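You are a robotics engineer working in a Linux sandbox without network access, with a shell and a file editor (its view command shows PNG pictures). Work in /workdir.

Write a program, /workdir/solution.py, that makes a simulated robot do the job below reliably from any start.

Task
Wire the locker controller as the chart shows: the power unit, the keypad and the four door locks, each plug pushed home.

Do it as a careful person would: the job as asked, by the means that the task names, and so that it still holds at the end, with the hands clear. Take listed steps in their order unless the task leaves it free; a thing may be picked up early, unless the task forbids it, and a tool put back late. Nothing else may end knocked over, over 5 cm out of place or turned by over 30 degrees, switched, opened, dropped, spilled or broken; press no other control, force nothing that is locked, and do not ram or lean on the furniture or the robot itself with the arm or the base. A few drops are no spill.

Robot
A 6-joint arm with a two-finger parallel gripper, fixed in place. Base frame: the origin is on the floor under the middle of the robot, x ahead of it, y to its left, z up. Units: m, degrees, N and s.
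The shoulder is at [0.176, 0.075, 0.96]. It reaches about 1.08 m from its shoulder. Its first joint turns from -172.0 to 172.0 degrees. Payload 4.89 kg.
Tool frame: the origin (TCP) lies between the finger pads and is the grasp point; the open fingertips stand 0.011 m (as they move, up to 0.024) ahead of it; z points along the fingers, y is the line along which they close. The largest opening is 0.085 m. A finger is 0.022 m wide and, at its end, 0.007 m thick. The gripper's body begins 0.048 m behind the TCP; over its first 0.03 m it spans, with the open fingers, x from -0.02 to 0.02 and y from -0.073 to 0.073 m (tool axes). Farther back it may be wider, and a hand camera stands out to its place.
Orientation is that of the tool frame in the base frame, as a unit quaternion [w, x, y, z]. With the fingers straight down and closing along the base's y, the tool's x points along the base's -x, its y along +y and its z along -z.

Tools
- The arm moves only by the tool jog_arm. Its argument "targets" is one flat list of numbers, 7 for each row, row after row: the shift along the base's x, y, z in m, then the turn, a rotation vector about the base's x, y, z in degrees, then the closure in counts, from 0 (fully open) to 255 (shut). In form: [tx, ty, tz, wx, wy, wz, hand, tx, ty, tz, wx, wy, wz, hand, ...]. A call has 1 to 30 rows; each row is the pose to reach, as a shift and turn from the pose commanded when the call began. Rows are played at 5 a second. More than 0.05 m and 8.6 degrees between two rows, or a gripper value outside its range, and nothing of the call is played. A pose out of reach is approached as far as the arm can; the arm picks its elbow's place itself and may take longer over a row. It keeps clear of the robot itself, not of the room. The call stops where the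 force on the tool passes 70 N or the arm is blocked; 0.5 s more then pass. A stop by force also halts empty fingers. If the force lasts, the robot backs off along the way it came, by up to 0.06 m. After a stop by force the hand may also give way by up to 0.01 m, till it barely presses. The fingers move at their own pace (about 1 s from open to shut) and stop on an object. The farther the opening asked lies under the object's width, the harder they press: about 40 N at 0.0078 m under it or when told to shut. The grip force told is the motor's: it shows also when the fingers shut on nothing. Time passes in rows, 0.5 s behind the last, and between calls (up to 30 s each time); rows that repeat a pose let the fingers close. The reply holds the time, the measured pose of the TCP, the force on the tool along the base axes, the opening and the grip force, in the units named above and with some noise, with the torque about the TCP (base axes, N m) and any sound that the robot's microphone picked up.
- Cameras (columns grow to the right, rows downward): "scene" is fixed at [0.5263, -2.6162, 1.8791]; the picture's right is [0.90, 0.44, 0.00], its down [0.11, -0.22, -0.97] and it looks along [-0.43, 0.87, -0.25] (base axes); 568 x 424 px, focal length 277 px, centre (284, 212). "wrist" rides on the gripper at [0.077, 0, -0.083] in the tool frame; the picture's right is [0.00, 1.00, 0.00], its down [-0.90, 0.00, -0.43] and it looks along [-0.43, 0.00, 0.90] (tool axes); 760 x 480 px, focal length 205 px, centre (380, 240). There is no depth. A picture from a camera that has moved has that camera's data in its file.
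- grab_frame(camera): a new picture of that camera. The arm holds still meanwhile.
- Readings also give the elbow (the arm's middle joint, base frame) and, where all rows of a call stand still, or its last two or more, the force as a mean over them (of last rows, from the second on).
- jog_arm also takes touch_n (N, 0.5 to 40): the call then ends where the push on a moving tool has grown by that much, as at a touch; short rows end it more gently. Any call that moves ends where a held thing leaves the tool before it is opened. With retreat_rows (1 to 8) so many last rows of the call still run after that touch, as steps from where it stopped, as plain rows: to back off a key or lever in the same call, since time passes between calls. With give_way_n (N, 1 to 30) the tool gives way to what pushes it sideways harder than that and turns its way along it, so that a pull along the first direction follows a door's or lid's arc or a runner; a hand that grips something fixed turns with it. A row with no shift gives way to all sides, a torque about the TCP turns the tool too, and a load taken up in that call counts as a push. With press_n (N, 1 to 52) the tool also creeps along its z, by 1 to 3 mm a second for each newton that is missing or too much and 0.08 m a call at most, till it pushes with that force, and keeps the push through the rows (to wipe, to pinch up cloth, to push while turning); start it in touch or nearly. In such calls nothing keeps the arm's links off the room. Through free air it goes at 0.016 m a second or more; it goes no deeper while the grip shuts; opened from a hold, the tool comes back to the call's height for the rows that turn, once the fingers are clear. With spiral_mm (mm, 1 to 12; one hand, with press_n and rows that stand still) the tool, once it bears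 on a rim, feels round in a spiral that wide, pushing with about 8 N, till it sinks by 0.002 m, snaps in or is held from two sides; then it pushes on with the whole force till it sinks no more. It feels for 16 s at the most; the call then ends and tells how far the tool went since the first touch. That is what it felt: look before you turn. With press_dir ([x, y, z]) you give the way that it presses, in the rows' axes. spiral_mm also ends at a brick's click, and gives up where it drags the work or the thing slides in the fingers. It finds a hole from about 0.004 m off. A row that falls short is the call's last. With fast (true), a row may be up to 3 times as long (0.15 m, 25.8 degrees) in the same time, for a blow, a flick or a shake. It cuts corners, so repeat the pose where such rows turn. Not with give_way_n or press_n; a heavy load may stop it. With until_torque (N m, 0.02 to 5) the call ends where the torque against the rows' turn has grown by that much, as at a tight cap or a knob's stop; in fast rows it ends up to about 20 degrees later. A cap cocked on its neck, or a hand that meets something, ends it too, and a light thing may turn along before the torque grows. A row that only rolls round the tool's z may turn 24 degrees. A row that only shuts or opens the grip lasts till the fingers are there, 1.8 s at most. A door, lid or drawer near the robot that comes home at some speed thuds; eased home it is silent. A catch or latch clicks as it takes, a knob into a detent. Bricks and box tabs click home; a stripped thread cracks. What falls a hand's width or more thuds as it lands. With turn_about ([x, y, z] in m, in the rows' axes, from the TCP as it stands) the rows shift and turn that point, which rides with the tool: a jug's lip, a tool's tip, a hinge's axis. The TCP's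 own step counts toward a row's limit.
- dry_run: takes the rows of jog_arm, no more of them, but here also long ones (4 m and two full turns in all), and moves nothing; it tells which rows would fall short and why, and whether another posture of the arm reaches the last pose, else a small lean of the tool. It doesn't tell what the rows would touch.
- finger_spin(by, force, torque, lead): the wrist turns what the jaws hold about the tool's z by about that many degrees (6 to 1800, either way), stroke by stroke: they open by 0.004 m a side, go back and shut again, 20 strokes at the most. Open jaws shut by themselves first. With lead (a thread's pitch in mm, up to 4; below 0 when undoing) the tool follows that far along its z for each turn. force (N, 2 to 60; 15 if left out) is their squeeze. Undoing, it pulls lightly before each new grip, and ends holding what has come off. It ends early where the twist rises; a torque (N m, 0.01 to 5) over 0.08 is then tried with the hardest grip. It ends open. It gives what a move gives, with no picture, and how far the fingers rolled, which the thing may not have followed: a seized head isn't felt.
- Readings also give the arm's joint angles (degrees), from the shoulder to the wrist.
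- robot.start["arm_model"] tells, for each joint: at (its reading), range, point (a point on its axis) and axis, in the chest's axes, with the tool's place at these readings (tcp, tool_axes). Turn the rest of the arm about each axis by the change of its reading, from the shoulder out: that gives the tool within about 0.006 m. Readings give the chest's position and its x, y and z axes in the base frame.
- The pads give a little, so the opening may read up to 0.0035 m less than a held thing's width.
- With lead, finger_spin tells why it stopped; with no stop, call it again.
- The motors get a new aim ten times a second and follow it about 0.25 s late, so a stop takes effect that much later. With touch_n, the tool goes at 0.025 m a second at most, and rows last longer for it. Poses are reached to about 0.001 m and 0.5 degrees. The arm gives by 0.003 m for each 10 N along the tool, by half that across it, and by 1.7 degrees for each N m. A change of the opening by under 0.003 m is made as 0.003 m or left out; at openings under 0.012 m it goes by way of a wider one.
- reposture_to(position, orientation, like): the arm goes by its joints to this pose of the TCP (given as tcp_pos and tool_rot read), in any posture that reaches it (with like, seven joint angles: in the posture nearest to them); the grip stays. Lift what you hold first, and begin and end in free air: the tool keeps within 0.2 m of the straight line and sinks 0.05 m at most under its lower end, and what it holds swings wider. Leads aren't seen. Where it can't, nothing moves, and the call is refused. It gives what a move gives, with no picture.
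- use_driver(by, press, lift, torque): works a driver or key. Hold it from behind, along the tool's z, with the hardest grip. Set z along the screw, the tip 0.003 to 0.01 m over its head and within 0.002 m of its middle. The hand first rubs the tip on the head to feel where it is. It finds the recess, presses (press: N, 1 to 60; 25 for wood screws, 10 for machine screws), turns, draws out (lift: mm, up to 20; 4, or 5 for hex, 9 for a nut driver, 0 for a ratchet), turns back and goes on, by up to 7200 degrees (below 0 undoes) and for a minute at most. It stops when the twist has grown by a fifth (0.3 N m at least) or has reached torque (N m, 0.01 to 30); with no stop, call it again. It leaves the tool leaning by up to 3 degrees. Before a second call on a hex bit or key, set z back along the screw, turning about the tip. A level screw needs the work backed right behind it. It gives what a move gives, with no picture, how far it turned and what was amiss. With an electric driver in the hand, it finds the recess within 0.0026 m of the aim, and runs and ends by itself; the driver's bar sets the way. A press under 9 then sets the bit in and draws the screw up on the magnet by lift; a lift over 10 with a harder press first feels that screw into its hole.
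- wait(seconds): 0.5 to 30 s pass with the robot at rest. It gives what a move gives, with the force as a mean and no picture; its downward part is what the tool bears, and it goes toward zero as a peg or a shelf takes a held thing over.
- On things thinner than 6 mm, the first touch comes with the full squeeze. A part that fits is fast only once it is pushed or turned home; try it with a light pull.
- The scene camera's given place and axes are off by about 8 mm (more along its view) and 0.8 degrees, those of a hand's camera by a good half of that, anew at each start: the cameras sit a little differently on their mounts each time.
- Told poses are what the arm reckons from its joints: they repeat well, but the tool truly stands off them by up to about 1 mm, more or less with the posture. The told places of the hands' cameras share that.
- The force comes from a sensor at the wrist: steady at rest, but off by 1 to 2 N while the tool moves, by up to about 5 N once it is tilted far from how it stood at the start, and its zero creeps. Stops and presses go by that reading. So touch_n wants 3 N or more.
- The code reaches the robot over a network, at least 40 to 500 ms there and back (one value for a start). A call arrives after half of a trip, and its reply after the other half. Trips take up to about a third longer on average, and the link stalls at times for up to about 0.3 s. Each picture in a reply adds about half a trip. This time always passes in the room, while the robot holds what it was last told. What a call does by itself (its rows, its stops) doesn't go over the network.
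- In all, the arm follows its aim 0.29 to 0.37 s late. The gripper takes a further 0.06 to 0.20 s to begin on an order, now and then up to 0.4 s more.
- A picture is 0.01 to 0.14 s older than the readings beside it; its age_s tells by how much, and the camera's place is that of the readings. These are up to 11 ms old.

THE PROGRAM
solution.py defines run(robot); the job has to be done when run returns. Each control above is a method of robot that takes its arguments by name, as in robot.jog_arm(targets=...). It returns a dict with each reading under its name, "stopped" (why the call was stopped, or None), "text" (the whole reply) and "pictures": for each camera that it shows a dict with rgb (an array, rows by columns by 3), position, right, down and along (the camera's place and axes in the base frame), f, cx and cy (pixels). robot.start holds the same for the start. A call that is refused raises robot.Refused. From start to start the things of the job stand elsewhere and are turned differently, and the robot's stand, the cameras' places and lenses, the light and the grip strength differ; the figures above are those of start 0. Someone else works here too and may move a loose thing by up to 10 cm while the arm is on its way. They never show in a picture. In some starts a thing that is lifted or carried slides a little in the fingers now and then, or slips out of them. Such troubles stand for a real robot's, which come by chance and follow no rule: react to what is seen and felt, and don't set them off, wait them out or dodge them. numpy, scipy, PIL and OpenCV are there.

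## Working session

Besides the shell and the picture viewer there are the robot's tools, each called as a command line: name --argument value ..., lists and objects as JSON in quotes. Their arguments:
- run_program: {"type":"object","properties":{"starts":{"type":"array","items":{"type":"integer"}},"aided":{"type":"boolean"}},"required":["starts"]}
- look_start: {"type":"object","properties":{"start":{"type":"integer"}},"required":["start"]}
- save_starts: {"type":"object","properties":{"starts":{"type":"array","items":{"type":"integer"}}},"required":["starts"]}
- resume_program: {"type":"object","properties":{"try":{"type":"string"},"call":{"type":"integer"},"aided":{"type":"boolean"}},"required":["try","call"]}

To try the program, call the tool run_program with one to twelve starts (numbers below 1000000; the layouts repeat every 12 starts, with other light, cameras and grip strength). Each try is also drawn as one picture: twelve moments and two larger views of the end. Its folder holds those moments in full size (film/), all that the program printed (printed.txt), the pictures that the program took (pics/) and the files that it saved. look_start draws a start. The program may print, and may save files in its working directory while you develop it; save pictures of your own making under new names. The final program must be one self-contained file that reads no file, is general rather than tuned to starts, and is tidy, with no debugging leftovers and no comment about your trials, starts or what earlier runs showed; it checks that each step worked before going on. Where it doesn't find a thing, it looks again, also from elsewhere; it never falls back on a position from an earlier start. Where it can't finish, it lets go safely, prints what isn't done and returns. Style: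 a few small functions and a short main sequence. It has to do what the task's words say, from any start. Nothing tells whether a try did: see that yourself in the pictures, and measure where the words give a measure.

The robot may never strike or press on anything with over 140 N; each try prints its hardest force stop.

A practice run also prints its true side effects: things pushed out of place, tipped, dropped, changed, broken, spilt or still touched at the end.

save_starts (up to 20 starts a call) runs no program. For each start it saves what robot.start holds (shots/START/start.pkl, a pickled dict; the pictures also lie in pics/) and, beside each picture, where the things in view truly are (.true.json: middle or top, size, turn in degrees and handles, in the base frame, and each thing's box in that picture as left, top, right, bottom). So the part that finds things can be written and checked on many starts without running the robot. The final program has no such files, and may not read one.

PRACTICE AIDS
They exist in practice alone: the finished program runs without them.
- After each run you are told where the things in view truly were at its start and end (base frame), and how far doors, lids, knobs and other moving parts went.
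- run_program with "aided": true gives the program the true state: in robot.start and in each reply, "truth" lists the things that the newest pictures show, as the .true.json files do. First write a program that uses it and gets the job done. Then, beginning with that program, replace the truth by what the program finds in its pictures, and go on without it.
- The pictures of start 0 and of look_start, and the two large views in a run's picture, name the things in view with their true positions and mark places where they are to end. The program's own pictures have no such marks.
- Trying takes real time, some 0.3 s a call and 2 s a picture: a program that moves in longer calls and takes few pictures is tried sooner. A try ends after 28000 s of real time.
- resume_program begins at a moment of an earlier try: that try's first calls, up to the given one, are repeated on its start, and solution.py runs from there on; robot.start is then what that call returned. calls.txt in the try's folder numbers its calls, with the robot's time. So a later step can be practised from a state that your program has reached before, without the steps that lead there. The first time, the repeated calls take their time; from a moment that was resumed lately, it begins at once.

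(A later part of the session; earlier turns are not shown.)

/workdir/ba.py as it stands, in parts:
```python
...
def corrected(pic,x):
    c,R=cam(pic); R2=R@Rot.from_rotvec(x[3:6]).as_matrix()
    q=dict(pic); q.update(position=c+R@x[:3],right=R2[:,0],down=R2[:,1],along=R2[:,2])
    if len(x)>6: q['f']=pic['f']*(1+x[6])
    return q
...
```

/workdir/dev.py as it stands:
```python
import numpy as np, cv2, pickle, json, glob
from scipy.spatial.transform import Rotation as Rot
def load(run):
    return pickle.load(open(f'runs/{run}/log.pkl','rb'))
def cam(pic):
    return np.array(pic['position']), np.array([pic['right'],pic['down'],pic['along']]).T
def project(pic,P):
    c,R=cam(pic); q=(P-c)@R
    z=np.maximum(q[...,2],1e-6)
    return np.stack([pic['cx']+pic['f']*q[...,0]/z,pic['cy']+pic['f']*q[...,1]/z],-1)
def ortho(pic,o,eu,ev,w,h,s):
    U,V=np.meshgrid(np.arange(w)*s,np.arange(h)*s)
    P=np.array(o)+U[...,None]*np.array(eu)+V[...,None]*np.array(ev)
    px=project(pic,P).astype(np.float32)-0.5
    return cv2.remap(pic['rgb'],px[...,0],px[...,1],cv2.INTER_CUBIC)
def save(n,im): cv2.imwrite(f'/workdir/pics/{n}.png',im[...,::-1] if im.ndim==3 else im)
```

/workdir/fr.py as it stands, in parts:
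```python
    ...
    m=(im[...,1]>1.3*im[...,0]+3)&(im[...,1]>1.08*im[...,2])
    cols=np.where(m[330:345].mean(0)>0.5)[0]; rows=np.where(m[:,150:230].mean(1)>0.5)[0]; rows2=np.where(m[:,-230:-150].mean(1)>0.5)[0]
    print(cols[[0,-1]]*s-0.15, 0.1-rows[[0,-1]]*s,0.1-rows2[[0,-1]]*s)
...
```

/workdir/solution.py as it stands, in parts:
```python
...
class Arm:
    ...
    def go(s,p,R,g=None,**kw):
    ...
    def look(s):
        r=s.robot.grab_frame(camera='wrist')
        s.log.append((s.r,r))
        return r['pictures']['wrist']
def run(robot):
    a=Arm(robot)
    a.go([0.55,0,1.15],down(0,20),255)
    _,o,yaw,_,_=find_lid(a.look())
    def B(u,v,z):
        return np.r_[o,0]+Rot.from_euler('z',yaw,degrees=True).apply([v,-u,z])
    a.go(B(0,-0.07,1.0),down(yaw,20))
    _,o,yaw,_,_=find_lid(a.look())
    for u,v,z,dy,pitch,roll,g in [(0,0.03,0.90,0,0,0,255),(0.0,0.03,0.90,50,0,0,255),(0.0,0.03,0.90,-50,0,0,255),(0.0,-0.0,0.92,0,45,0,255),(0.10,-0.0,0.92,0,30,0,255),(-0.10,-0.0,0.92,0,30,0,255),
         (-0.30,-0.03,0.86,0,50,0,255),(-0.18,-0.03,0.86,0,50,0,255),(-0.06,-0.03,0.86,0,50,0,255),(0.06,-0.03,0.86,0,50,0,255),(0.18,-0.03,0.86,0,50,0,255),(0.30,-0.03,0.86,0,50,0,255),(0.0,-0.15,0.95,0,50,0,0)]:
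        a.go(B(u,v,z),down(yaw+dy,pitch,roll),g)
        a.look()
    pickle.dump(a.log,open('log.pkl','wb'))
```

View /workdir/pics/m.png

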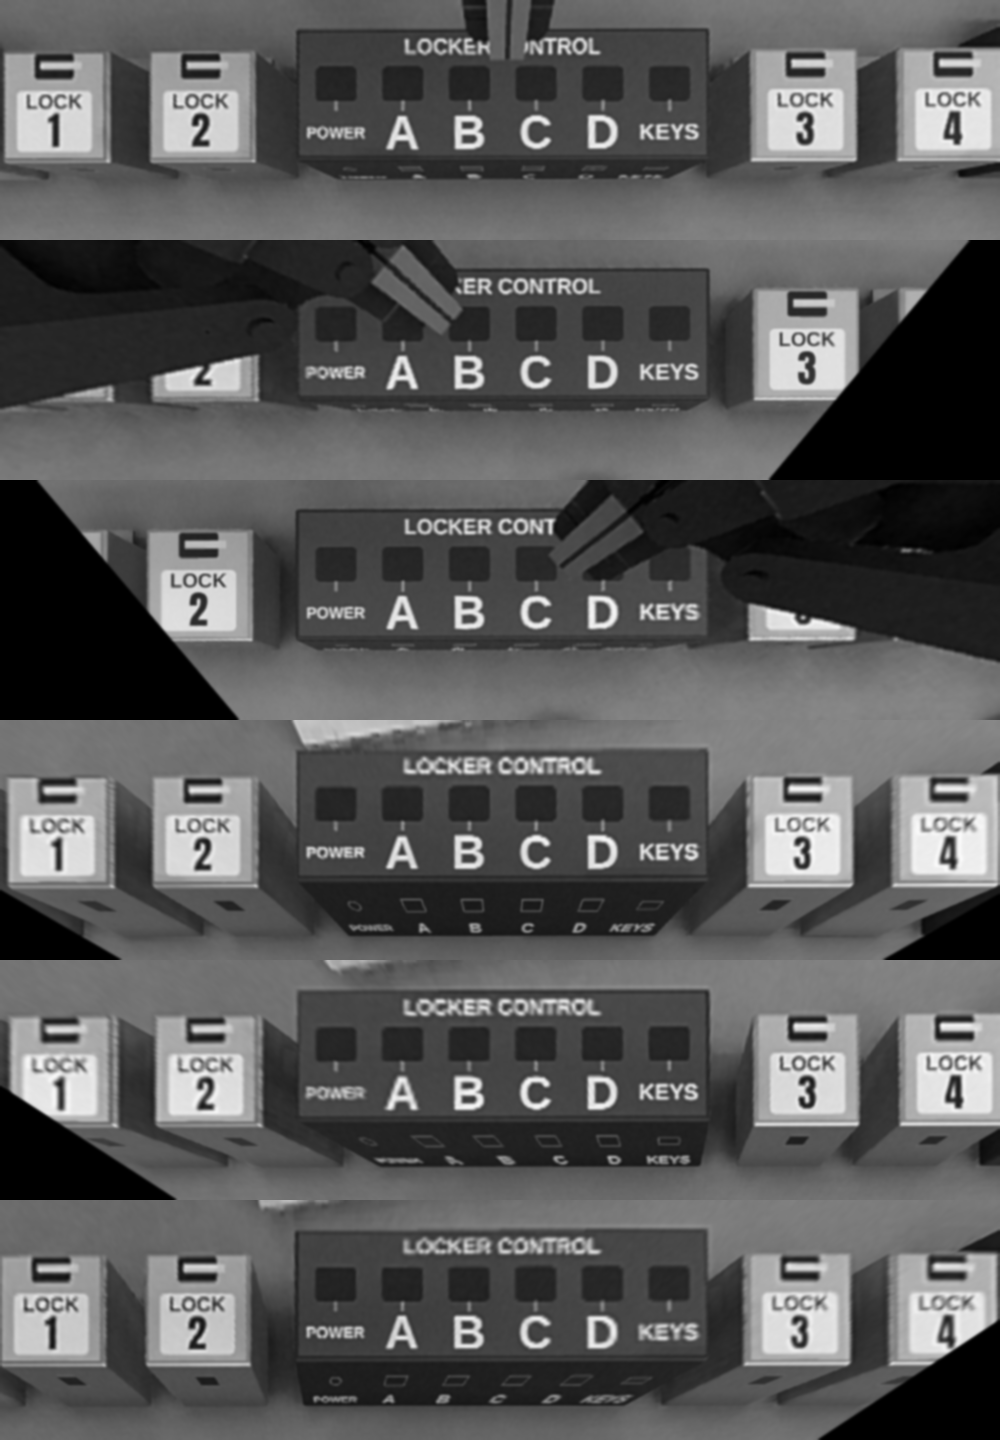

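```bash
cd /workdir; sed -i 's/m\[330:345\].mean(0)>0.5/m[150:400].mean(0)>0.25/; s/m\[:,150:230\].mean(1)>0.5/m[:,120:280].mean(1)>0.3/; s/m\[:,-230:-150\].mean(1)>0.5/m[:,-280:-120].mean(1)>0.3/' fr.py; python3 fr.py
```

```text
[-0.1215   0.12425] [0.092   0.01675] [0.09275 0.017  ]
[0.8079047  0.17196016 0.        ]
[-0.12525  0.12075] [0.0815 0.006 ] [0.0815 0.006 ]
[ 0.63153363 -0.48965165  0.        ]
```

View /workdir/pics/m.png

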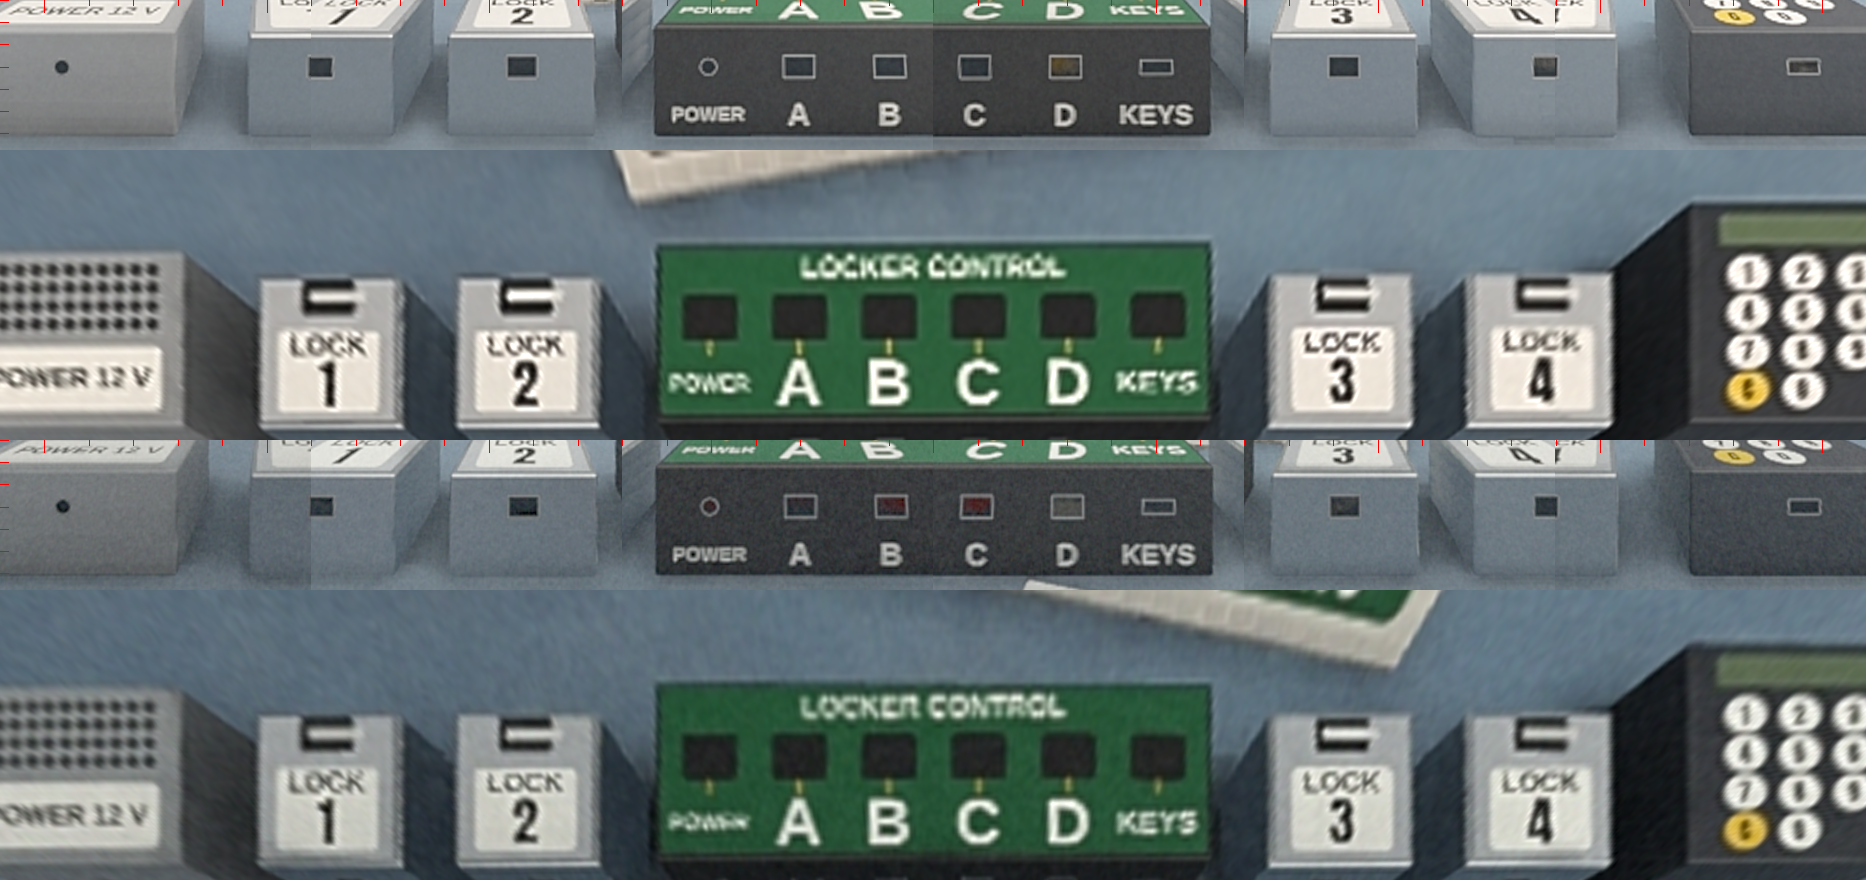

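```bash
cd /workdir; cat > kin.py <<'EOF'
import numpy as np,pickle
from scipy.spatial.transform import Rotation as Rot
from scipy.optimize import least_squares
S=pickle.load(open('/workdir/shots/0/start.pkl','rb')); M=S['arm_model']
IDX=[0,1,3,4,5,6]
def fk(q,all=False):
    R=np.eye(3); p=np.zeros(3); pts=[]
    for k,i in enumerate(IDX):
        a=np.array(M['axis'][i]); c=np.array(M['point'][i]); r=Rot.from_rotvec(a/np.linalg.norm(a)*np.radians(q[k]-M['at'][i])).as_matrix()
        pts.append(p+R@c+[0,0,0.96])
        p=p+R@(c-r@c); R=R@r
    out=p+R@np.array(M['tcp'])+[0,0,0.96], R@np.array(M['tool_axes']).T
    return (*out,pts) if all else out
def down(yaw,pitch=0,flip=False):
    return (Rot.from_euler('z',yaw,degrees=True)*Rot.from_euler('y',180-pitch,degrees=True)*Rot.from_euler('z',180*flip,degrees=True)).as_matrix()
def ik(p,R):
    """closed form; returns stretch (distance shoulder->wrist1), joints"""
    z=R[:,2]; W=np.array(p)-0.2421*z-[0.06,0,0.96]
    r=np.hypot(W[0],W[1]); q1=np.arctan2(W[1],W[0])-np.arcsin(0.127/r)
    e=np.array([np.cos(q1),np.sin(q1),0]); l=np.array([-e[1],e[0],0])
    a=np.cross(z,l); a/=np.linalg.norm(a)
    X=W-0.127*l-0.1*a*np.sign(1)*(-1)*(-1)
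    return q1,e,l,a,W
if __name__=='__main__':
    P=np.array(M['point']); print(P); e=np.array([0.5413,-0.8409,0]); l=np.array([0.8409,0.5413,0])
    print(np.round(np.c_[(P-[0.06,0,0])@e,(P-[0.06,0,0])@l,P[:,2]],4), (np.array(M['tcp'])-[0.06,0,0])@np.c_[e,l])
    lo=np.array([M['range'][i][0] for i in IDX]);hi=np.array([M['range'][i][1] for i in IDX])
    def solve(p,R,q0):
        f=lambda q:np.r_[(fk(q)[0]-p)*10,Rot.from_matrix(fk(q)[1]@R.T).as_rotvec()]
        r=least_squares(f,q0,bounds=(lo,hi)); return r.x,np.linalg.norm(fk(r.x)[0]-p)
    o=np.array([0.808,0.172,0.77]); n=np.array([1,1,0])/2**.5; t=np.array([1,-1,0])/2**.5
    for u in (0.392,0.275,0.185,0.1,-0.1,-0.392):
        for th in (0,10,20,30,40,50,60):
            p=o+u*t-0.025*n; R=down(45,th)
            q,e=solve(p,R,np.array([0,50,60,120,80,-40.]))
            print(u,th,np.round(q),round(e,4))
EOF
python3 kin.py
```

```text
[[ 0.06    0.      0.    ]
 [ 0.176   0.0747  0.    ]
 [ 0.176   0.0747  0.    ]
 [ 0.0176  0.0788  0.4155]
 [ 0.2258 -0.2447  0.3401]
 [ 0.3326 -0.176   0.3401]
 [ 0.3868 -0.26    0.2401]]
[[ 0.      0.      0.    ]
 [-0.      0.138   0.    ]
 [-0.      0.138   0.    ]
 [-0.0892  0.007   0.4155]
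 [ 0.2955  0.007   0.3401]
 [ 0.2956  0.134   0.3401]
 [ 0.3955  0.1341  0.2401]] [0.39553084 0.13406812]
0.392 0 [-15.  89.   2. 109.  87. -60.] 0.0162
0.392 10 [-17.  89.   2. 109.  79. -60.] 0.012
0.392 20 [-19.  89.   2. 110.  71. -60.] 0.0081
0.392 30 [-21.  90.   2. 111.  63. -60.] 0.0045
0.392 40 [-23.  92.   2. 113.  54. -61.] 0.0014
0.392 50 [-25.  90.  11. 123.  44. -60.] 0.0
0.392 60 [-26.  93.  12. 134.  35. -56.] 0.0
0.275 0 [-11.  85.   2.  88.  90. -56.] 0.0001
0.275 10 [-13.  73.  30. 108.  82. -58.] 0.0
0.275 20 [-15.  68.  42. 121.  73. -59.] 0.0
0.275 30 [-18.  67.  50. 131.  64. -59.] 0.0
0.275 40 [-20.  67.  55. 142.  54. -58.] 0.0
0.275 50 [-22.  68.  58. 152.  45. -56.] 0.0
0.275 60 [-23.  72.  58. 163.  36. -51.] 0.0
0.185 0 [ -7.  64.  46. 110.  90. -52.] 0.0
0.185 10 [-10.  60.  56. 122.  82. -54.] 0.0
0.185 20 [-12.  58.  64. 133.  73. -55.] 0.0
0.185 30 [-14.  57.  70. 144.  64. -56.] 0.0
0.185 40 [-17.  58.  74. 154.  56. -55.] 0.0
0.185 50 [-19.  61.  76. 165.  47. -53.] 0.0
0.185 60 [-21.  65.  76. 177.  38. -48.] 0.0
0.1 0 [ -4.  56.  63. 119.  90. -49.] 0.0
0.1 10 [ -6.  53.  72. 131.  82. -51.] 0.0
0.1 20 [ -8.  51.  78. 142.  74. -52.] 0.0
0.1 30 [-11.  51.  84. 153.  66. -52.] 0.0
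0.1 40 [-13.  53.  88. 164.  57. -51.] 0.0
0.1 50 [-16.  56.  90. 176.  48. -49.] 0.0
0.1 60 [-17.  61.  90. 189.  40. -44.] 0.0
-0.1 0 [  8.  43.  88. 131.  90. -37.] 0.0
-0.1 10 [  6.  41.  96. 145.  84. -39.] 0.0
-0.1 20 [  3.  40. 102. 158.  77. -40.] 0.0
-0.1 30 [  1.  42. 108. 172.  70. -40.] 0.0
-0.1 40 [ -2.  44. 111. 186.  62. -39.] 0.0
-0.1 50 [ -4.  49. 113. 200.  54. -37.] 0.0
-0.1 60 [ -6.  55. 113. 215.  47. -32.] 0.0
-0.392 0 [ 31.  36. 102. 138.  90. -14.] 0.0
-0.392 10 [ 30.  35. 110. 154.  87. -15.] 0.0
-0.392 20 [ 29.  35. 116. 171.  85. -15.] 0.0
-0.392 30 [ 28.  37. 122. 188.  82. -15.] 0.0
-0.392 40 [ 27.  42. 125. 206.  78. -14.] 0.0
-0.392 50 [ 25.  49. 126. 223.  75. -13.] 0.0
-0.392 60 [ 24.  56. 126. 240.  72. -11.] 0.0
```

```bash
cd /workdir; python3 - <<'EOF'
s=open('solution.py').read()
s=s[:s.index('def run(robot)')]
open('base0.py','w').write(s)
s+='''
def run(robot):
    a=Arm(robot)
    a.go([0.65,0.1,0.95],down(45,0),0)
    for c,tip in (((0.794,0.085),-34),((0.657,0.19),-47),((0.747,0.056),145)):
        c=np.r_[c,0.7475]
        for dy,pitch,back,h in ((0,0,0.03,0.05),(90,0,0.03,0.05),(90,35,0.07,0.05)):
            y=tip+dy if tip<100 else tip-dy
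            d=np.array([np.cos(np.radians(y)),np.sin(np.radians(y)),0])
            if pitch: y=y
            a.go(c+d*back*(1 if not pitch else 0.45)+[0,0,0.09],down(y,pitch),0)
            a.go(c+d*back*(1 if not pitch else 0.45)+[0,0,h],down(y,pitch),0)
            a.look()
            a.go(a.p+[0,0,0.05],a.R)
    a.go([0.36,0.55,0.92],down(135,0),255)
    for pitch in (0,45,55):
        p=np.array([0.30,0.66,0.81])
        a.go(p+[0,0,0.03],down(110,pitch),255); a.go(p,a.R)
        r=a.go(p-[0,0,0.06],a.R,touch_n=4); print(pitch,r['tcp_pos'],r['contact_force'],r['torque'])
        a.p=np.array(r['tcp_pos']); a.look()
        a.go(p+[0,0,0.03],a.R)
    pickle.dump(a.log,open('log.pkl','wb'))
'''
open('solution.py','w').write(s)
EOF
```

```text
(no output)
```

run_program --starts '[0]'

```text
start 0: the program ran to its end; ended at 95 s after 53 calls; force stops 0; side effects: none; picture: runs/007_start0/film.png
truly, at the start (base frame, m): black lead middle [0.532, 0.328, 0.743]; black plug middle [0.406, 0.464, 0.747], turned 43.0 degrees; black plug middle [0.657, 0.19, 0.747], turned -137.0 degrees; white lead middle [0.9, -0.049, 0.743]; red lead middle [0.49, 0.295, 0.743]; red plug middle [0.368, 0.438, 0.747], turned 43.0 degrees; red plug middle [0.624, 0.164, 0.747], turned -137.0 degrees; yellow lead middle [0.639, 0.191, 0.743]; yellow plug middle [0.483, 0.295, 0.747], turned 56.0 degrees; green lead middle [0.755, -0.088, 0.745]; green plug middle [0.641, 0.061, 0.747], turned 34.0 degrees; green plug middle [0.852, -0.249, 0.747], turned -146.0 degrees; blue lead middle [0.85, -0.154, 0.743]
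truly, at the end (base frame, m): outgoing parcel middle [0.159, 1.064, 0.91], turned -43.0 degrees
clock: 75.6
tcp_pos: [0.3001, 0.6593, 0.7638]
tool_rot: [0.003, 0.819, -0.574, 0.0]
contact_force: [-0.6, -0.3, 2.1]
torque: [0.11, -0.08, 0.01]
opening: 0.0
finger_force: 32.7
joint angles: [59.0, 44.1, 0.0, 87.3, 131.1, 90.0, -51.0]
elbow: [0.2062, 0.257, 1.2651]
joints allow a turn about the tool's z of: [220.0, -120.0]
chest position: [0.0002, -0.0, 0.9602]
chest axes: [[1.0, 0.0, 0.0], [0.0, 1.0, 0.0], [0.0, 0.0, 1.0]]
stopped in row 2: the force on the tool changed by as much as was asked; the commanded pose now lies on the row's line, as far along as the tool got
0 [0.3001, 0.6593, 0.7638] [-0.6, -0.3, 2.1] [0.11, -0.08, 0.01]
clock: 84.5
tcp_pos: [0.3005, 0.6604, 0.7645]
tool_rot: [-0.221, 0.757, -0.529, -0.315]
contact_force: [-0.4, -0.5, 1.8]
torque: [0.08, -0.03, -0.07]
opening: 0.0
finger_force: 32.5
joint angles: [45.7, 46.8, 0.0, 108.3, 178.7, 50.2, -55.8]
elbow: [0.271, 0.2271, 1.2511]
joints allow a turn about the tool's z of: [230.0, -120.0]
chest position: [0.0002, -0.0, 0.9602]
chest axes: [[1.0, 0.0, 0.0], [0.0, 1.0, 0.0], [0.0, 0.0, 1.0]]
stopped in row 2: the force on the tool changed by as much as was asked; the commanded pose now lies on the row's line, as far along as the tool got
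45 [0.3005, 0.6604, 0.7645] [-0.4, -0.5, 1.8] [0.08, -0.03, -0.07]
clock: 92.7
tcp_pos: [0.2995, 0.6597, 0.7626]
tool_rot: [-0.264, 0.727, -0.509, -0.378]
contact_force: [0.2, -1.0, 2.3]
torque: [-0.01, -0.05, -0.08]
opening: 0.0
finger_force: 32.1
joint angles: [43.3, 51.7, 0.0, 109.3, 190.2, 41.3, -53.2]
elbow: [0.2979, 0.2339, 1.224]
joints allow a turn about the tool's z of: [220.0, -120.0]
chest position: [0.0002, -0.0, 0.9602]
chest axes: [[1.0, 0.0, 0.0], [0.0, 1.0, 0.0], [0.0, 0.0, 1.0]]
stopped in row 2: the force on the tool changed by as much as was asked; the commanded pose now lies on the row's line, as far along as the tool got
55 [0.2995, 0.6597, 0.7626] [0.2, -1.0, 2.3] [-0.01, -0.05, -0.08]
```

```bash
cd /workdir; grep -E "^(0|45|55|stopped) " runs/007_start0/printed.txt; python3 - <<'EOF'
from ba import *
L=load('007_start0'); x=np.load('runs/006_start0/x.npy')
C=[(0.794,0.085),(0.657,0.19),(0.747,0.056)]
rows=[]
for i,c in enumerate(C):
    row=[]
    for k in range(3):
        p=corrected(L[3*i+k][1]['pictures']['wrist'],x); a,b=project(p,np.r_[c,0.7475]).astype(int)
        im=cv2.getRectSubPix(p['rgb'],(150,110),(float(a),float(b)))
        row.append(cv2.resize(im,None,fx=4,fy=4,interpolation=cv2.INTER_CUBIC)[::-1,::-1])
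    rows.append(np.hstack(row))
save('m',np.vstack(rows))
EOF
```

```text
stopped in row 2: the force on the tool changed by as much as was asked; the commanded pose now lies on the row's line, as far along as the tool got
0 [0.3001, 0.6593, 0.7638] [-0.6, -0.3, 2.1] [0.11, -0.08, 0.01]
stopped in row 2: the force on the tool changed by as much as was asked; the commanded pose now lies on the row's line, as far along as the tool got
45 [0.3005, 0.6604, 0.7645] [-0.4, -0.5, 1.8] [0.08, -0.03, -0.07]
stopped in row 2: the force on the tool changed by as much as was asked; the commanded pose now lies on the row's line, as far along as the tool got
55 [0.2995, 0.6597, 0.7626] [0.2, -1.0, 2.3] [-0.01, -0.05, -0.08]
```

View /workdir/pics/m.png

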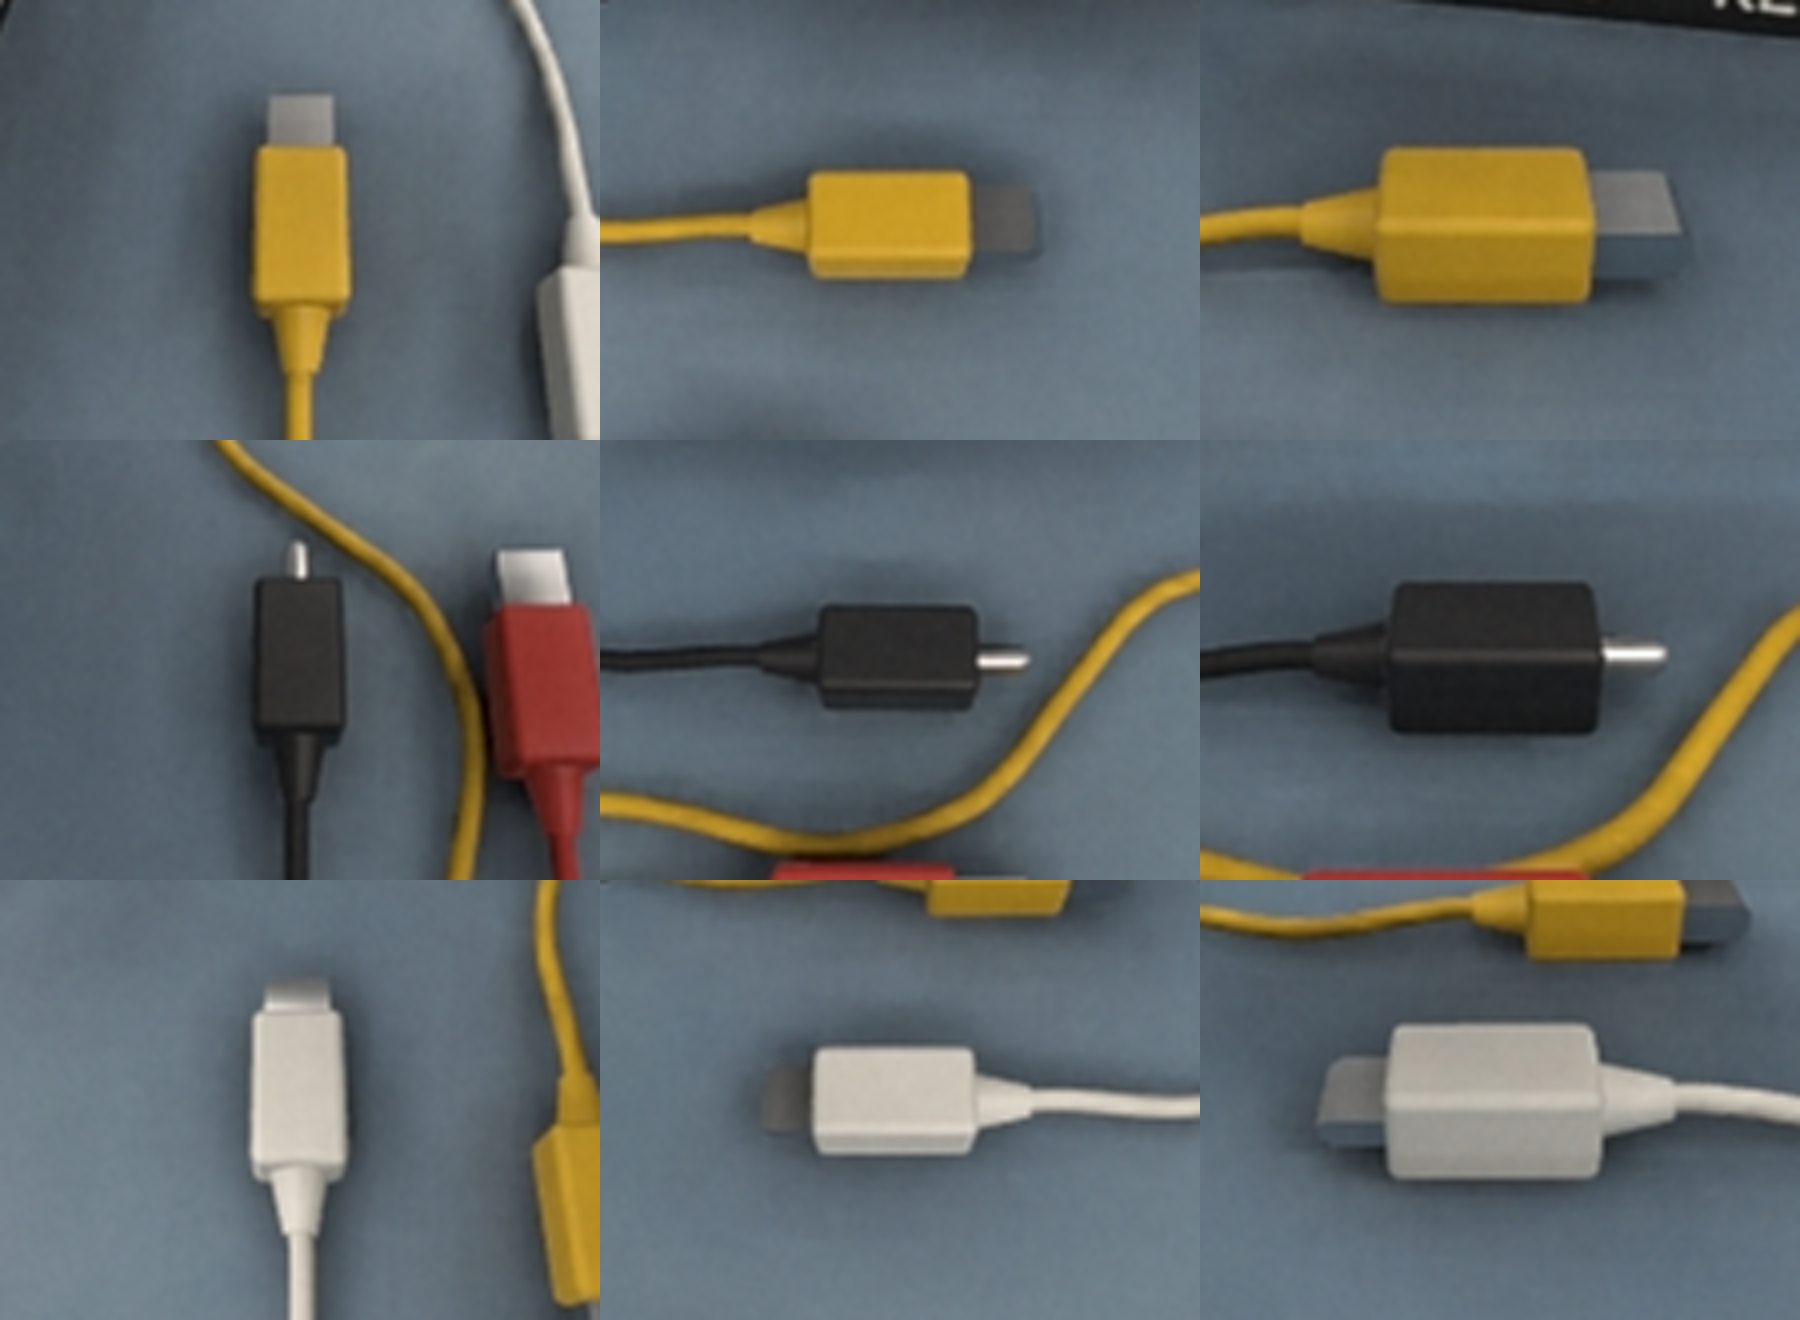

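```bash
cd /workdir; cat > so.py <<'EOF'
from ba import *
SOCK={'power':(-0.392,'round'),'1':(-0.275,'lock'),'2':(-0.185,'lock'),'POWER':(-0.1,'round'),'A':(-0.06,'lock'),'B':(-0.02,'lock'),'C':(0.02,'lock'),'D':(0.06,'lock'),'KEYS':(0.1,'flat'),'3':(0.185,'lock'),'4':(0.275,'lock'),'keypad':(0.392,'flat')}
for run,yaw in (('006_start0',45),('006_start8',-45)):
    L=load(run); x=np.load(f'runs/{run}/x.npy'); o=np.load(f'runs/{run}/o.npy'); pics=[corrected(l[1]['pictures']['wrist'],x) for l in L]
    n=np.array([np.cos(np.radians(yaw)),np.sin(np.radians(yaw)),0]); t=np.array([n[1],-n[0],0])
    s=0.0002; tiles=[]
    for name,(u,kind) in SOCK.items():
        A=0;b=0;k=0
        for p in pics[8:14]+pics[5:8]:
            c,_=cam(p)
            if abs((c-o)@t-u)>0.16: continue
            O=o+(u-0.014)*t+[0,0,0.77+0.011]-0.002*n
            im=ortho(p,O,t,[0,0,-1],141,111,s); g=im.mean(2).astype(np.float32)
            g=cv2.GaussianBlur(g,(0,0),1.5)
            # point symmetry
            best=[]
            T=g[55-36:55+37,70-46:70+47][::-1,::-1].copy()
            r=cv2.matchTemplate(g,T,cv2.TM_CCOEFF_NORMED); i,j=np.unravel_index(r.argmax(),r.shape)
            cx=(j+46+70)/2; cy=(i+36+55)/2
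            P=O+cx*s*t-[0,0,cy*s]; d=P-c; d/=np.linalg.norm(d); Mx=(np.eye(3)-np.outer(d,d))*(r.max()>0.6); A=A+Mx; b=b+Mx@c; k+=r.max()>0.6
            if abs((c-o)@t-u)<0.07 and c[2]<0.87: tile=im
        P=np.linalg.lstsq(A,b,rcond=None)[0]; print(name,k,np.round([(P-o)@t,(P-o)@n,P[2]],4), np.round(P,4)); tiles.append(tile)
    if yaw==45: T1=np.hstack(tiles)
save('m',(255*(np.vstack([T1,np.hstack(tiles)])/255.)**0.6).astype(np.uint8))
EOF
python3 so.py
```

```text
power 1 [-0.3107 -0.1466  0.8507] [0.4845 0.288  0.8507]Traceback (most recent call last):
  File "/workdir/so.py", line 22, in <module>
    P=np.linalg.lstsq(A,b,rcond=None)[0]; print(name,k,np.round([(P-o)@t,(P-o)@n,P[2]],4), np.round(P,4)); tiles.append(tile)
                                                                                                                        ^^^^
NameError: name 'tile' is not defined. Did you mean: 'tiles'?
```

View /workdir/pics/m.png

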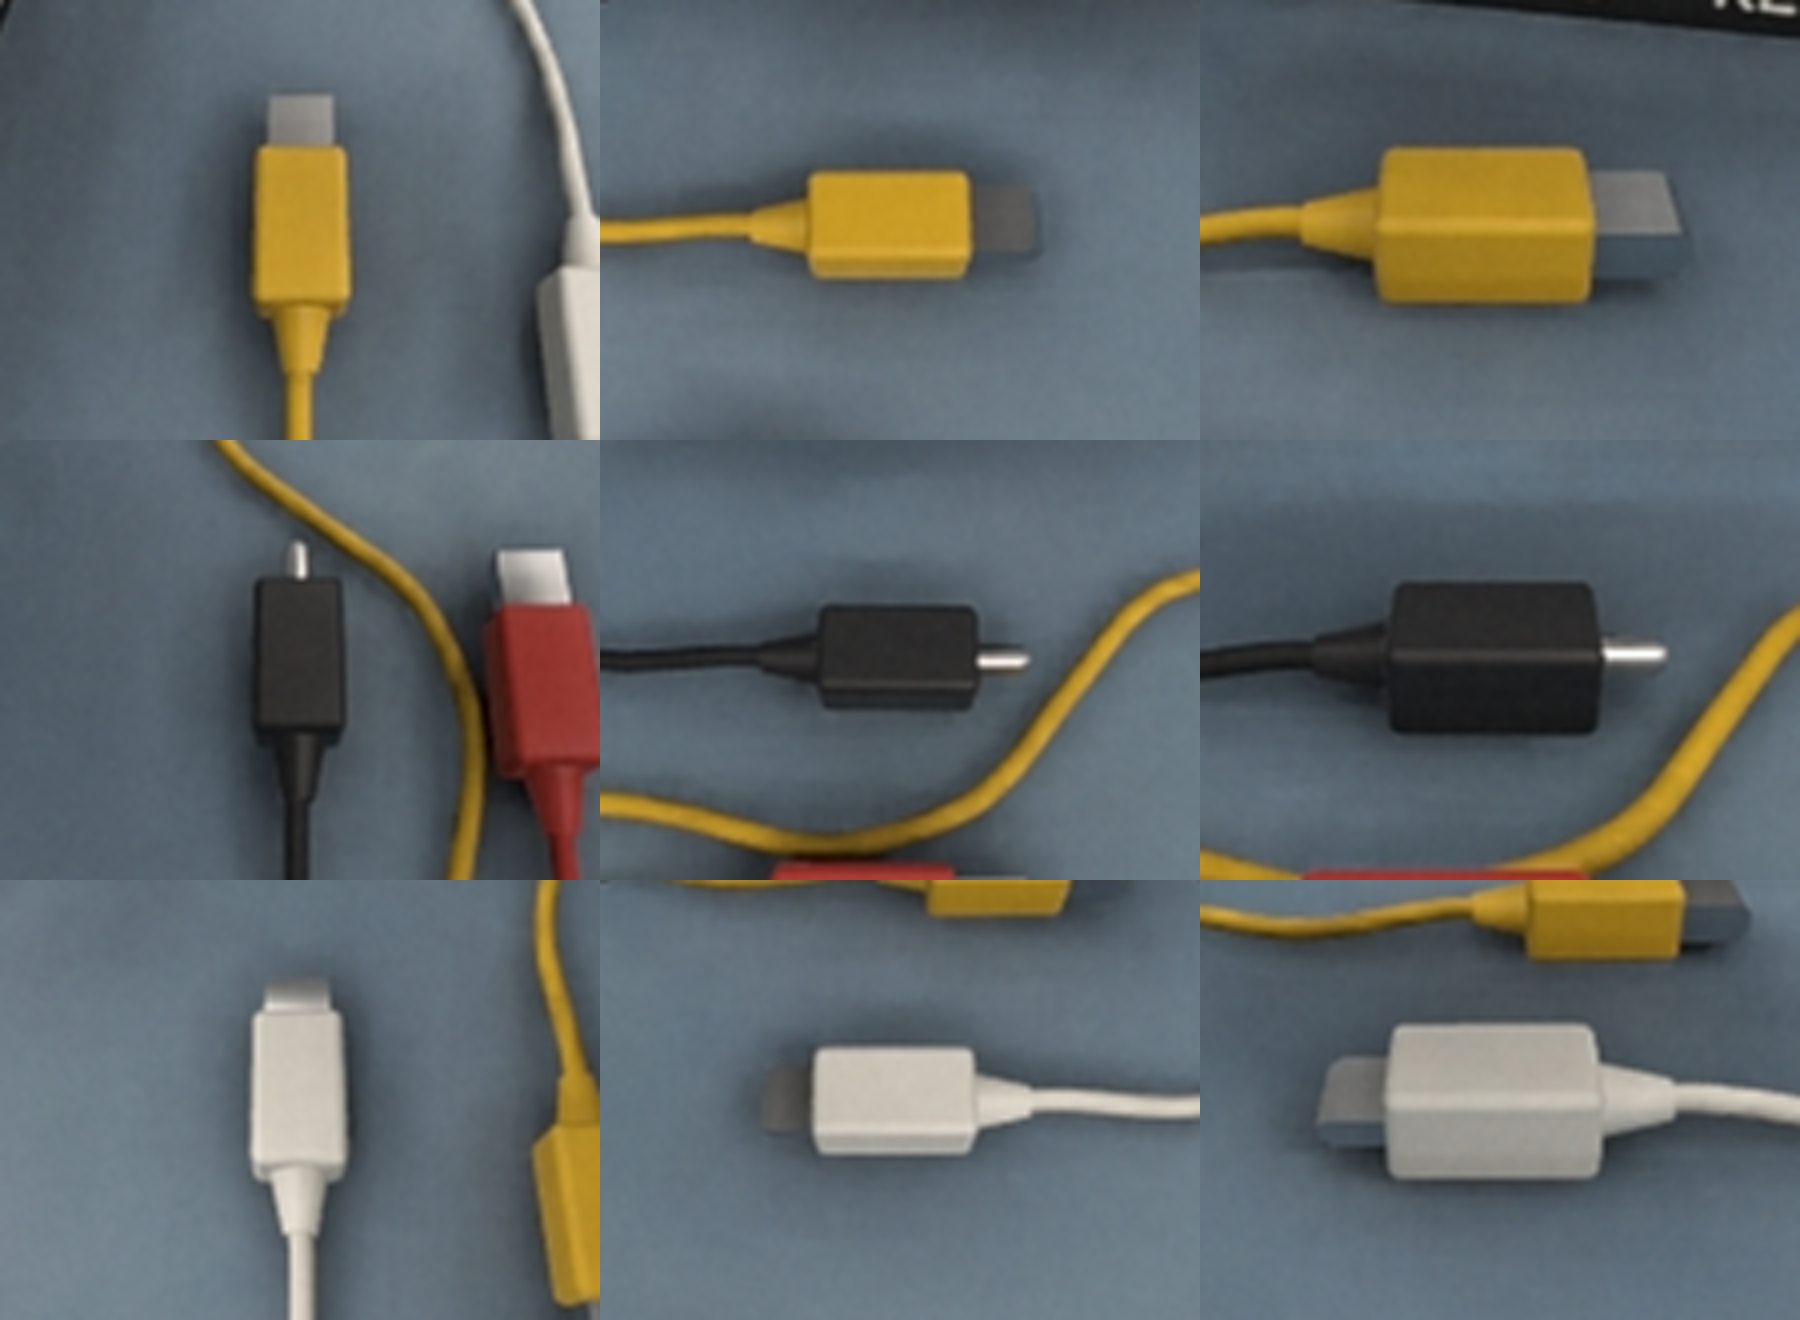

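```bash
cd /workdir; sed -i 's/>0.16: continue/>0.24: continue/; s/<0.07 and c\[2\]<0.87/<0.11 and c[2]<0.88/' so.py; python3 so.py
```

```text
power 2 [-0.391  -0.0025  0.7713] [0.5296 0.4467 0.7713]
1 4 [-0.2753 -0.0033  0.7717] [0.6109 0.3643 0.7717]
2 5 [-0.1852 -0.0033  0.7719] [0.6746 0.3005 0.7719]
POWER 7 [-0.1002 -0.0035  0.7719] [0.7346 0.2404 0.7719]
A 7 [-0.0603 -0.0032  0.7717] [0.763  0.2123 0.7717]
B 7 [-0.0203 -0.0032  0.7717] [0.7913 0.1841 0.7717]
C 7 [ 0.0197 -0.0032  0.7719] [0.8196 0.1557 0.7719]
D 7 [ 0.0598 -0.0031  0.7717] [0.848  0.1275 0.7717]
KEYS 7 [ 0.0998 -0.0031  0.7718] [0.8763 0.0991 0.7718]
3 5 [ 0.1848 -0.003   0.7718] [0.9365 0.0391 0.7718]
4 4 [ 0.2749 -0.0031  0.7719] [ 1.0001 -0.0246  0.7719]
keypad 2 [ 0.3897 -0.0035  0.7721] [ 1.081  -0.106   0.7721]
power 2 [-0.3902 -0.0026  0.7717] [ 0.9056 -0.2119  0.7717]
1 4 [-0.2747 -0.0032  0.772 ] [ 0.8235 -0.2932  0.772 ]
2 5 [-0.1846 -0.0031  0.772 ] [ 0.7599 -0.3569  0.772 ]
POWER 7 [-0.0997 -0.0032  0.772 ] [ 0.6997 -0.4169  0.772 ]
A 7 [-0.0597 -0.0032  0.772 ] [ 0.6715 -0.4452  0.772 ]
B 7 [-0.0198 -0.0031  0.772 ] [ 0.6433 -0.4735  0.772 ]
C 7 [ 0.0203 -0.0032  0.772 ] [ 0.615  -0.5017  0.772 ]
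D 7 [ 0.0602 -0.0032  0.772 ] [ 0.5867 -0.53    0.772 ]
KEYS 7 [ 0.1002 -0.0032  0.772 ] [ 0.5584 -0.5582  0.772 ]
3 5 [ 0.1851 -0.0032  0.772 ] [ 0.4984 -0.6183  0.772 ]
4 4 [ 0.275  -0.0033  0.772 ] [ 0.4347 -0.6818  0.772 ]
keypad 2 [ 0.3899 -0.0033  0.772 ] [ 0.3534 -0.763   0.772 ]
```

```bash
cd /workdir; cp base0.py solution.py; cat >> solution.py <<'EOF'

def dirv(y): return np.array([np.cos(np.radians(y)),np.sin(np.radians(y)),0])
def run(robot):
    a=Arm(robot); th=15; T=np.radians(th)
    c=np.array([0.794,0.085,0.7475]); tip=-34
    h=0.74+0.0025+0.0235*np.cos(T)+0.011*np.sin(T)-0.7475
    back=0.002+0.0185*np.sin(T)
    a.go([0.7,0.1,0.9],down(tip,th),160); print(a.r['opening'])
    p=c-dirv(tip)*back+[0,0,h]
    a.go(p+[0,0,0.03],a.R); a.go(p,a.R); a.look()
    a.go(p,a.R,255); r=robot.wait(seconds=0.5); print(r['opening'],r['finger_force'],r['contact_force']); a.look()
    a.go(p+[0,0,0.05],a.R); a.look()
    S=np.array([0.7913,0.1841,0.772]); n=dirv(45); t=dirv(-45); Z=np.array([0,0,1.])
    home=S-n*(0.014+back)+[0,0,h]
    a.go(home-n*0.06+Z*0.02,down(45,th)); a.go(home-n*0.018,a.R); a.look()
    f0=np.array(robot.wait(seconds=0.5)['contact_force'])
    for du,dz in ((3,0),(2,0),(0,3),(0,-2),(1,1),(0,0)):
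        print('offset',du,dz)
        off=(t*du+Z*dz)/1000
        a.go(home-n*0.016+off,a.R)
        for d in np.arange(-13,8,1.5):
            r=a.go(home+n*d/1000+off,a.R); f=np.array(r['contact_force'])-f0; e=(np.array(r['tcp_pos'])-home)*1000
            print('  ',d,np.round([e@t,e@n,e[2]],1),np.round([f@t,f@n,f[2]],1),r['opening'],[k for k in r if 'sound' in k or 'heard' in k] and r['text'][-100:])
            if (-f@n>12 or d>-6) and (du or dz) or -f@n>45: break
        a.look()
        if du or dz: a.go(home-n*0.016+off,a.R)
    print(r['text'])
    a.go(home,a.R); a.go(home,a.R,170); a.go(home+Z*0.05,a.R); a.look()
    a.go(home+Z*0.15-n*0.08,a.R); a.look()
    pickle.dump(a.log,open('log.pkl','wb'))
EOF
```

```text
(no output)
```

run_program --starts '[0]'

```text
start 0: the program ran to its end; ended at 110 s after 79 calls; force stops 0; side effects: none; picture: runs/008_start0/film.png
truly, at the start (base frame, m): black lead middle [0.532, 0.328, 0.743]; black plug middle [0.406, 0.464, 0.747], turned 43.0 degrees; black plug middle [0.657, 0.19, 0.747], turned -137.0 degrees; white lead middle [0.9, -0.049, 0.743]; red lead middle [0.49, 0.295, 0.743]; red plug middle [0.368, 0.438, 0.747], turned 43.0 degrees; red plug middle [0.624, 0.164, 0.747], turned -137.0 degrees; yellow lead middle [0.639, 0.191, 0.743]; yellow plug middle [0.483, 0.295, 0.747], turned 56.0 degrees; green lead middle [0.755, -0.088, 0.745]; green plug middle [0.641, 0.061, 0.747], turned 34.0 degrees; green plug middle [0.852, -0.249, 0.747], turned -146.0 degrees; blue lead middle [0.85, -0.154, 0.743]
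truly, at the end (base frame, m): black lead middle [0.532, 0.328, 0.743]; black plug middle [0.406, 0.464, 0.747], turned 43.0 degrees; black plug middle [0.657, 0.19, 0.747], turned -137.0 degrees; white lead middle [0.9, -0.049, 0.743]; white plug middle [0.747, 0.056, 0.747], turned 55.0 degrees; white plug middle [1.052, -0.156, 0.747], turned -125.0 degrees; red lead middle [0.49, 0.295, 0.743]; red plug middle [0.368, 0.438, 0.747], turned 43.0 degrees; red plug middle [0.622, 0.163, 0.747], turned -136.0 degrees; yellow lead middle [0.63, 0.207, 0.749]; yellow plug middle [0.477, 0.304, 0.748], turned 70.0 degrees; yellow plug middle [0.783, 0.175, 0.772], turned -45.0 degrees; green lead middle [0.755, -0.088, 0.745]; green plug middle [0.641, 0.061, 0.747], turned 34.0 degrees; blue lead middle [0.85, -0.154, 0.743]; blue plug middle [0.704, -0.036, 0.747], turned 51.0 degrees
 0.1] [-0.5  0.2 -0.1] 0.016 []
   -10.0 [  2.5 -10.7   0.2] [ 0.6 -2.8  0. ] 0.016 []
   -8.5 [  2.4 -10.6   0.3] [-0.4 -6.7  0.1] 0.016 []
   -7.0 [  2.5 -10.5   0.5] [ -2.7 -12.9   1.4] 0.016 []
offset 0 3
   -13.0 [  0.4 -12.9   2.9] [-0.1 -0.3 -0.3] 0.016 []
   -11.5 [  0.1 -10.8   3. ] [ 0.1 -1.   0.1] 0.016 []
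   -10.0 [ 0.2 -9.8  2.9] [ 0.3 -0.7  0.3] 0.016 []
   -8.5 [ 0.3 -8.2  1.3] [-0.2 -2.6 -4. ] 0.016 []
   -7.0 [ 0.1 -7.5  1.5] [-0.2 -4.  -4.8] 0.016 []
   -5.5 [ 0.1 -7.1  1.5] [ 0.5 -6.  -4.5] 0.016 []
offset 0 -2
   -13.0 [  0.1 -12.3  -2.4] [-0.4  0.1  0.1] 0.016 []
   -11.5 [ -0.1 -10.9  -2.3] [-0.1  0.5  0.2] 0.016 []
   -10.0 [  0.2 -10.1  -1.6] [-0.7 -2.4  0.6] 0.016 []
   -8.5 [ 0.1 -9.2 -0.9] [-0.1 -5.   2.1] 0.016 []
   -7.0 [ 0.5 -7.1  0.2] [-1.1 -5.2  3.8] 0.016 []
   -5.5 [ 0.5 -6.6  0.3] [-1.1 -7.   4.1] 0.016 []
offset 1 1
   -13.0 [  1.6 -12.2   1.1] [-0.1 -0.4 -0.1] 0.016 []
   -11.5 [  0.9 -11.1   0.9] [ 0.1 -0.1 -0.3] 0.016 []
   -10.0 [ 0.8 -8.6  0.4] [-0.6 -1.7 -1.9] 0.016 []
   -8.5 [ 0.8 -8.3  0.5] [-1.5 -2.9 -2.6] 0.016 []
   -7.0 [ 0.4 -7.6  0.7] [-3.3 -6.2 -1.8] 0.016 []
   -5.5 [ 0.5 -6.4  0.7] [-3.8 -8.5 -1.3] 0.016 []
offset 0 0
   -13.0 [  0.1 -12.    0.4] [-0.8  0.1  0.5] 0.016 []
   -11.5 [-0.1 -9.9  0.2] [ 0.4 -0.1  0.5] 0.016 []
   -10.0 [ 0.1 -9.3  0.3] [ 0.2 -0.5  0.5] 0.016 []
   -8.5 [ 0.1 -7.9  0.3] [ 0.2 -3.7  0.5] 0.016 []
   -7.0 [ 0.2 -7.3  0.3] [-0.1 -4.9  0.5] 0.016 []
   -5.5 [ 0.2 -6.4  0.3] [-0.8 -7.1  1.6] 0.016 []
   -4.0 [ 0.4 -4.1  0.4] [-0.6 -5.5  0.7] 0.016 []
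   -2.5 [ 0.5 -3.6  0.5] [-1.4 -8.5  1.3] 0.016 []
   -1.0 [ 0.4 -3.   0.6] [ -1.  -11.6   1.4] 0.016 []
   0.5 [ 0.5 -2.3  0.7] [ -1.8 -14.5   1.6] 0.016 []
   2.0 [ 0.4 -1.6  0.6] [ -3.5 -17.3   3.5] 0.016 []
   3.5 [ 0.4 -1.5  0.7] [ -3.7 -19.6   4.1] 0.016 []
   5.0 [0.4 2.7 0.4] [ -1.7 -13.3   2.8] 0.016 2, 0.9602]
chest axes: [[1.0, 0.0, 0.0003], [0.0, 1.0, 0.0002], [-0.0003, -0.0002, 1.0]]
heard: snap
   6.5 [0.5 2.8 0.5] [ -1.6 -15.9   1.3] 0.016 []
clock: 102.0
tcp_pos: [0.7789, 0.171, 0.793]
tool_rot: [0.116, -0.38, 0.917, 0.048]
contact_force: [-12.2, -10.0, 2.1]
mean force: [-12.18, -10.07, 2.17]
torque: [-0.11, 0.2, 0.1]
opening: 0.016
finger_force: 40.2
joint angles: [-0.5, 42.5, 0.0, 89.8, 142.5, 79.8, -44.5]
elbow: [0.3469, 0.0049, 1.2733]
joints allow a turn about the tool's z of: [220.0, -130.0]
chest position: [-0.0001, -0.0002, 0.9602]
chest axes: [[1.0, 0.0, 0.0003], [0.0, 1.0, 0.0002], [-0.0003, -0.0002, 1.0]]
```

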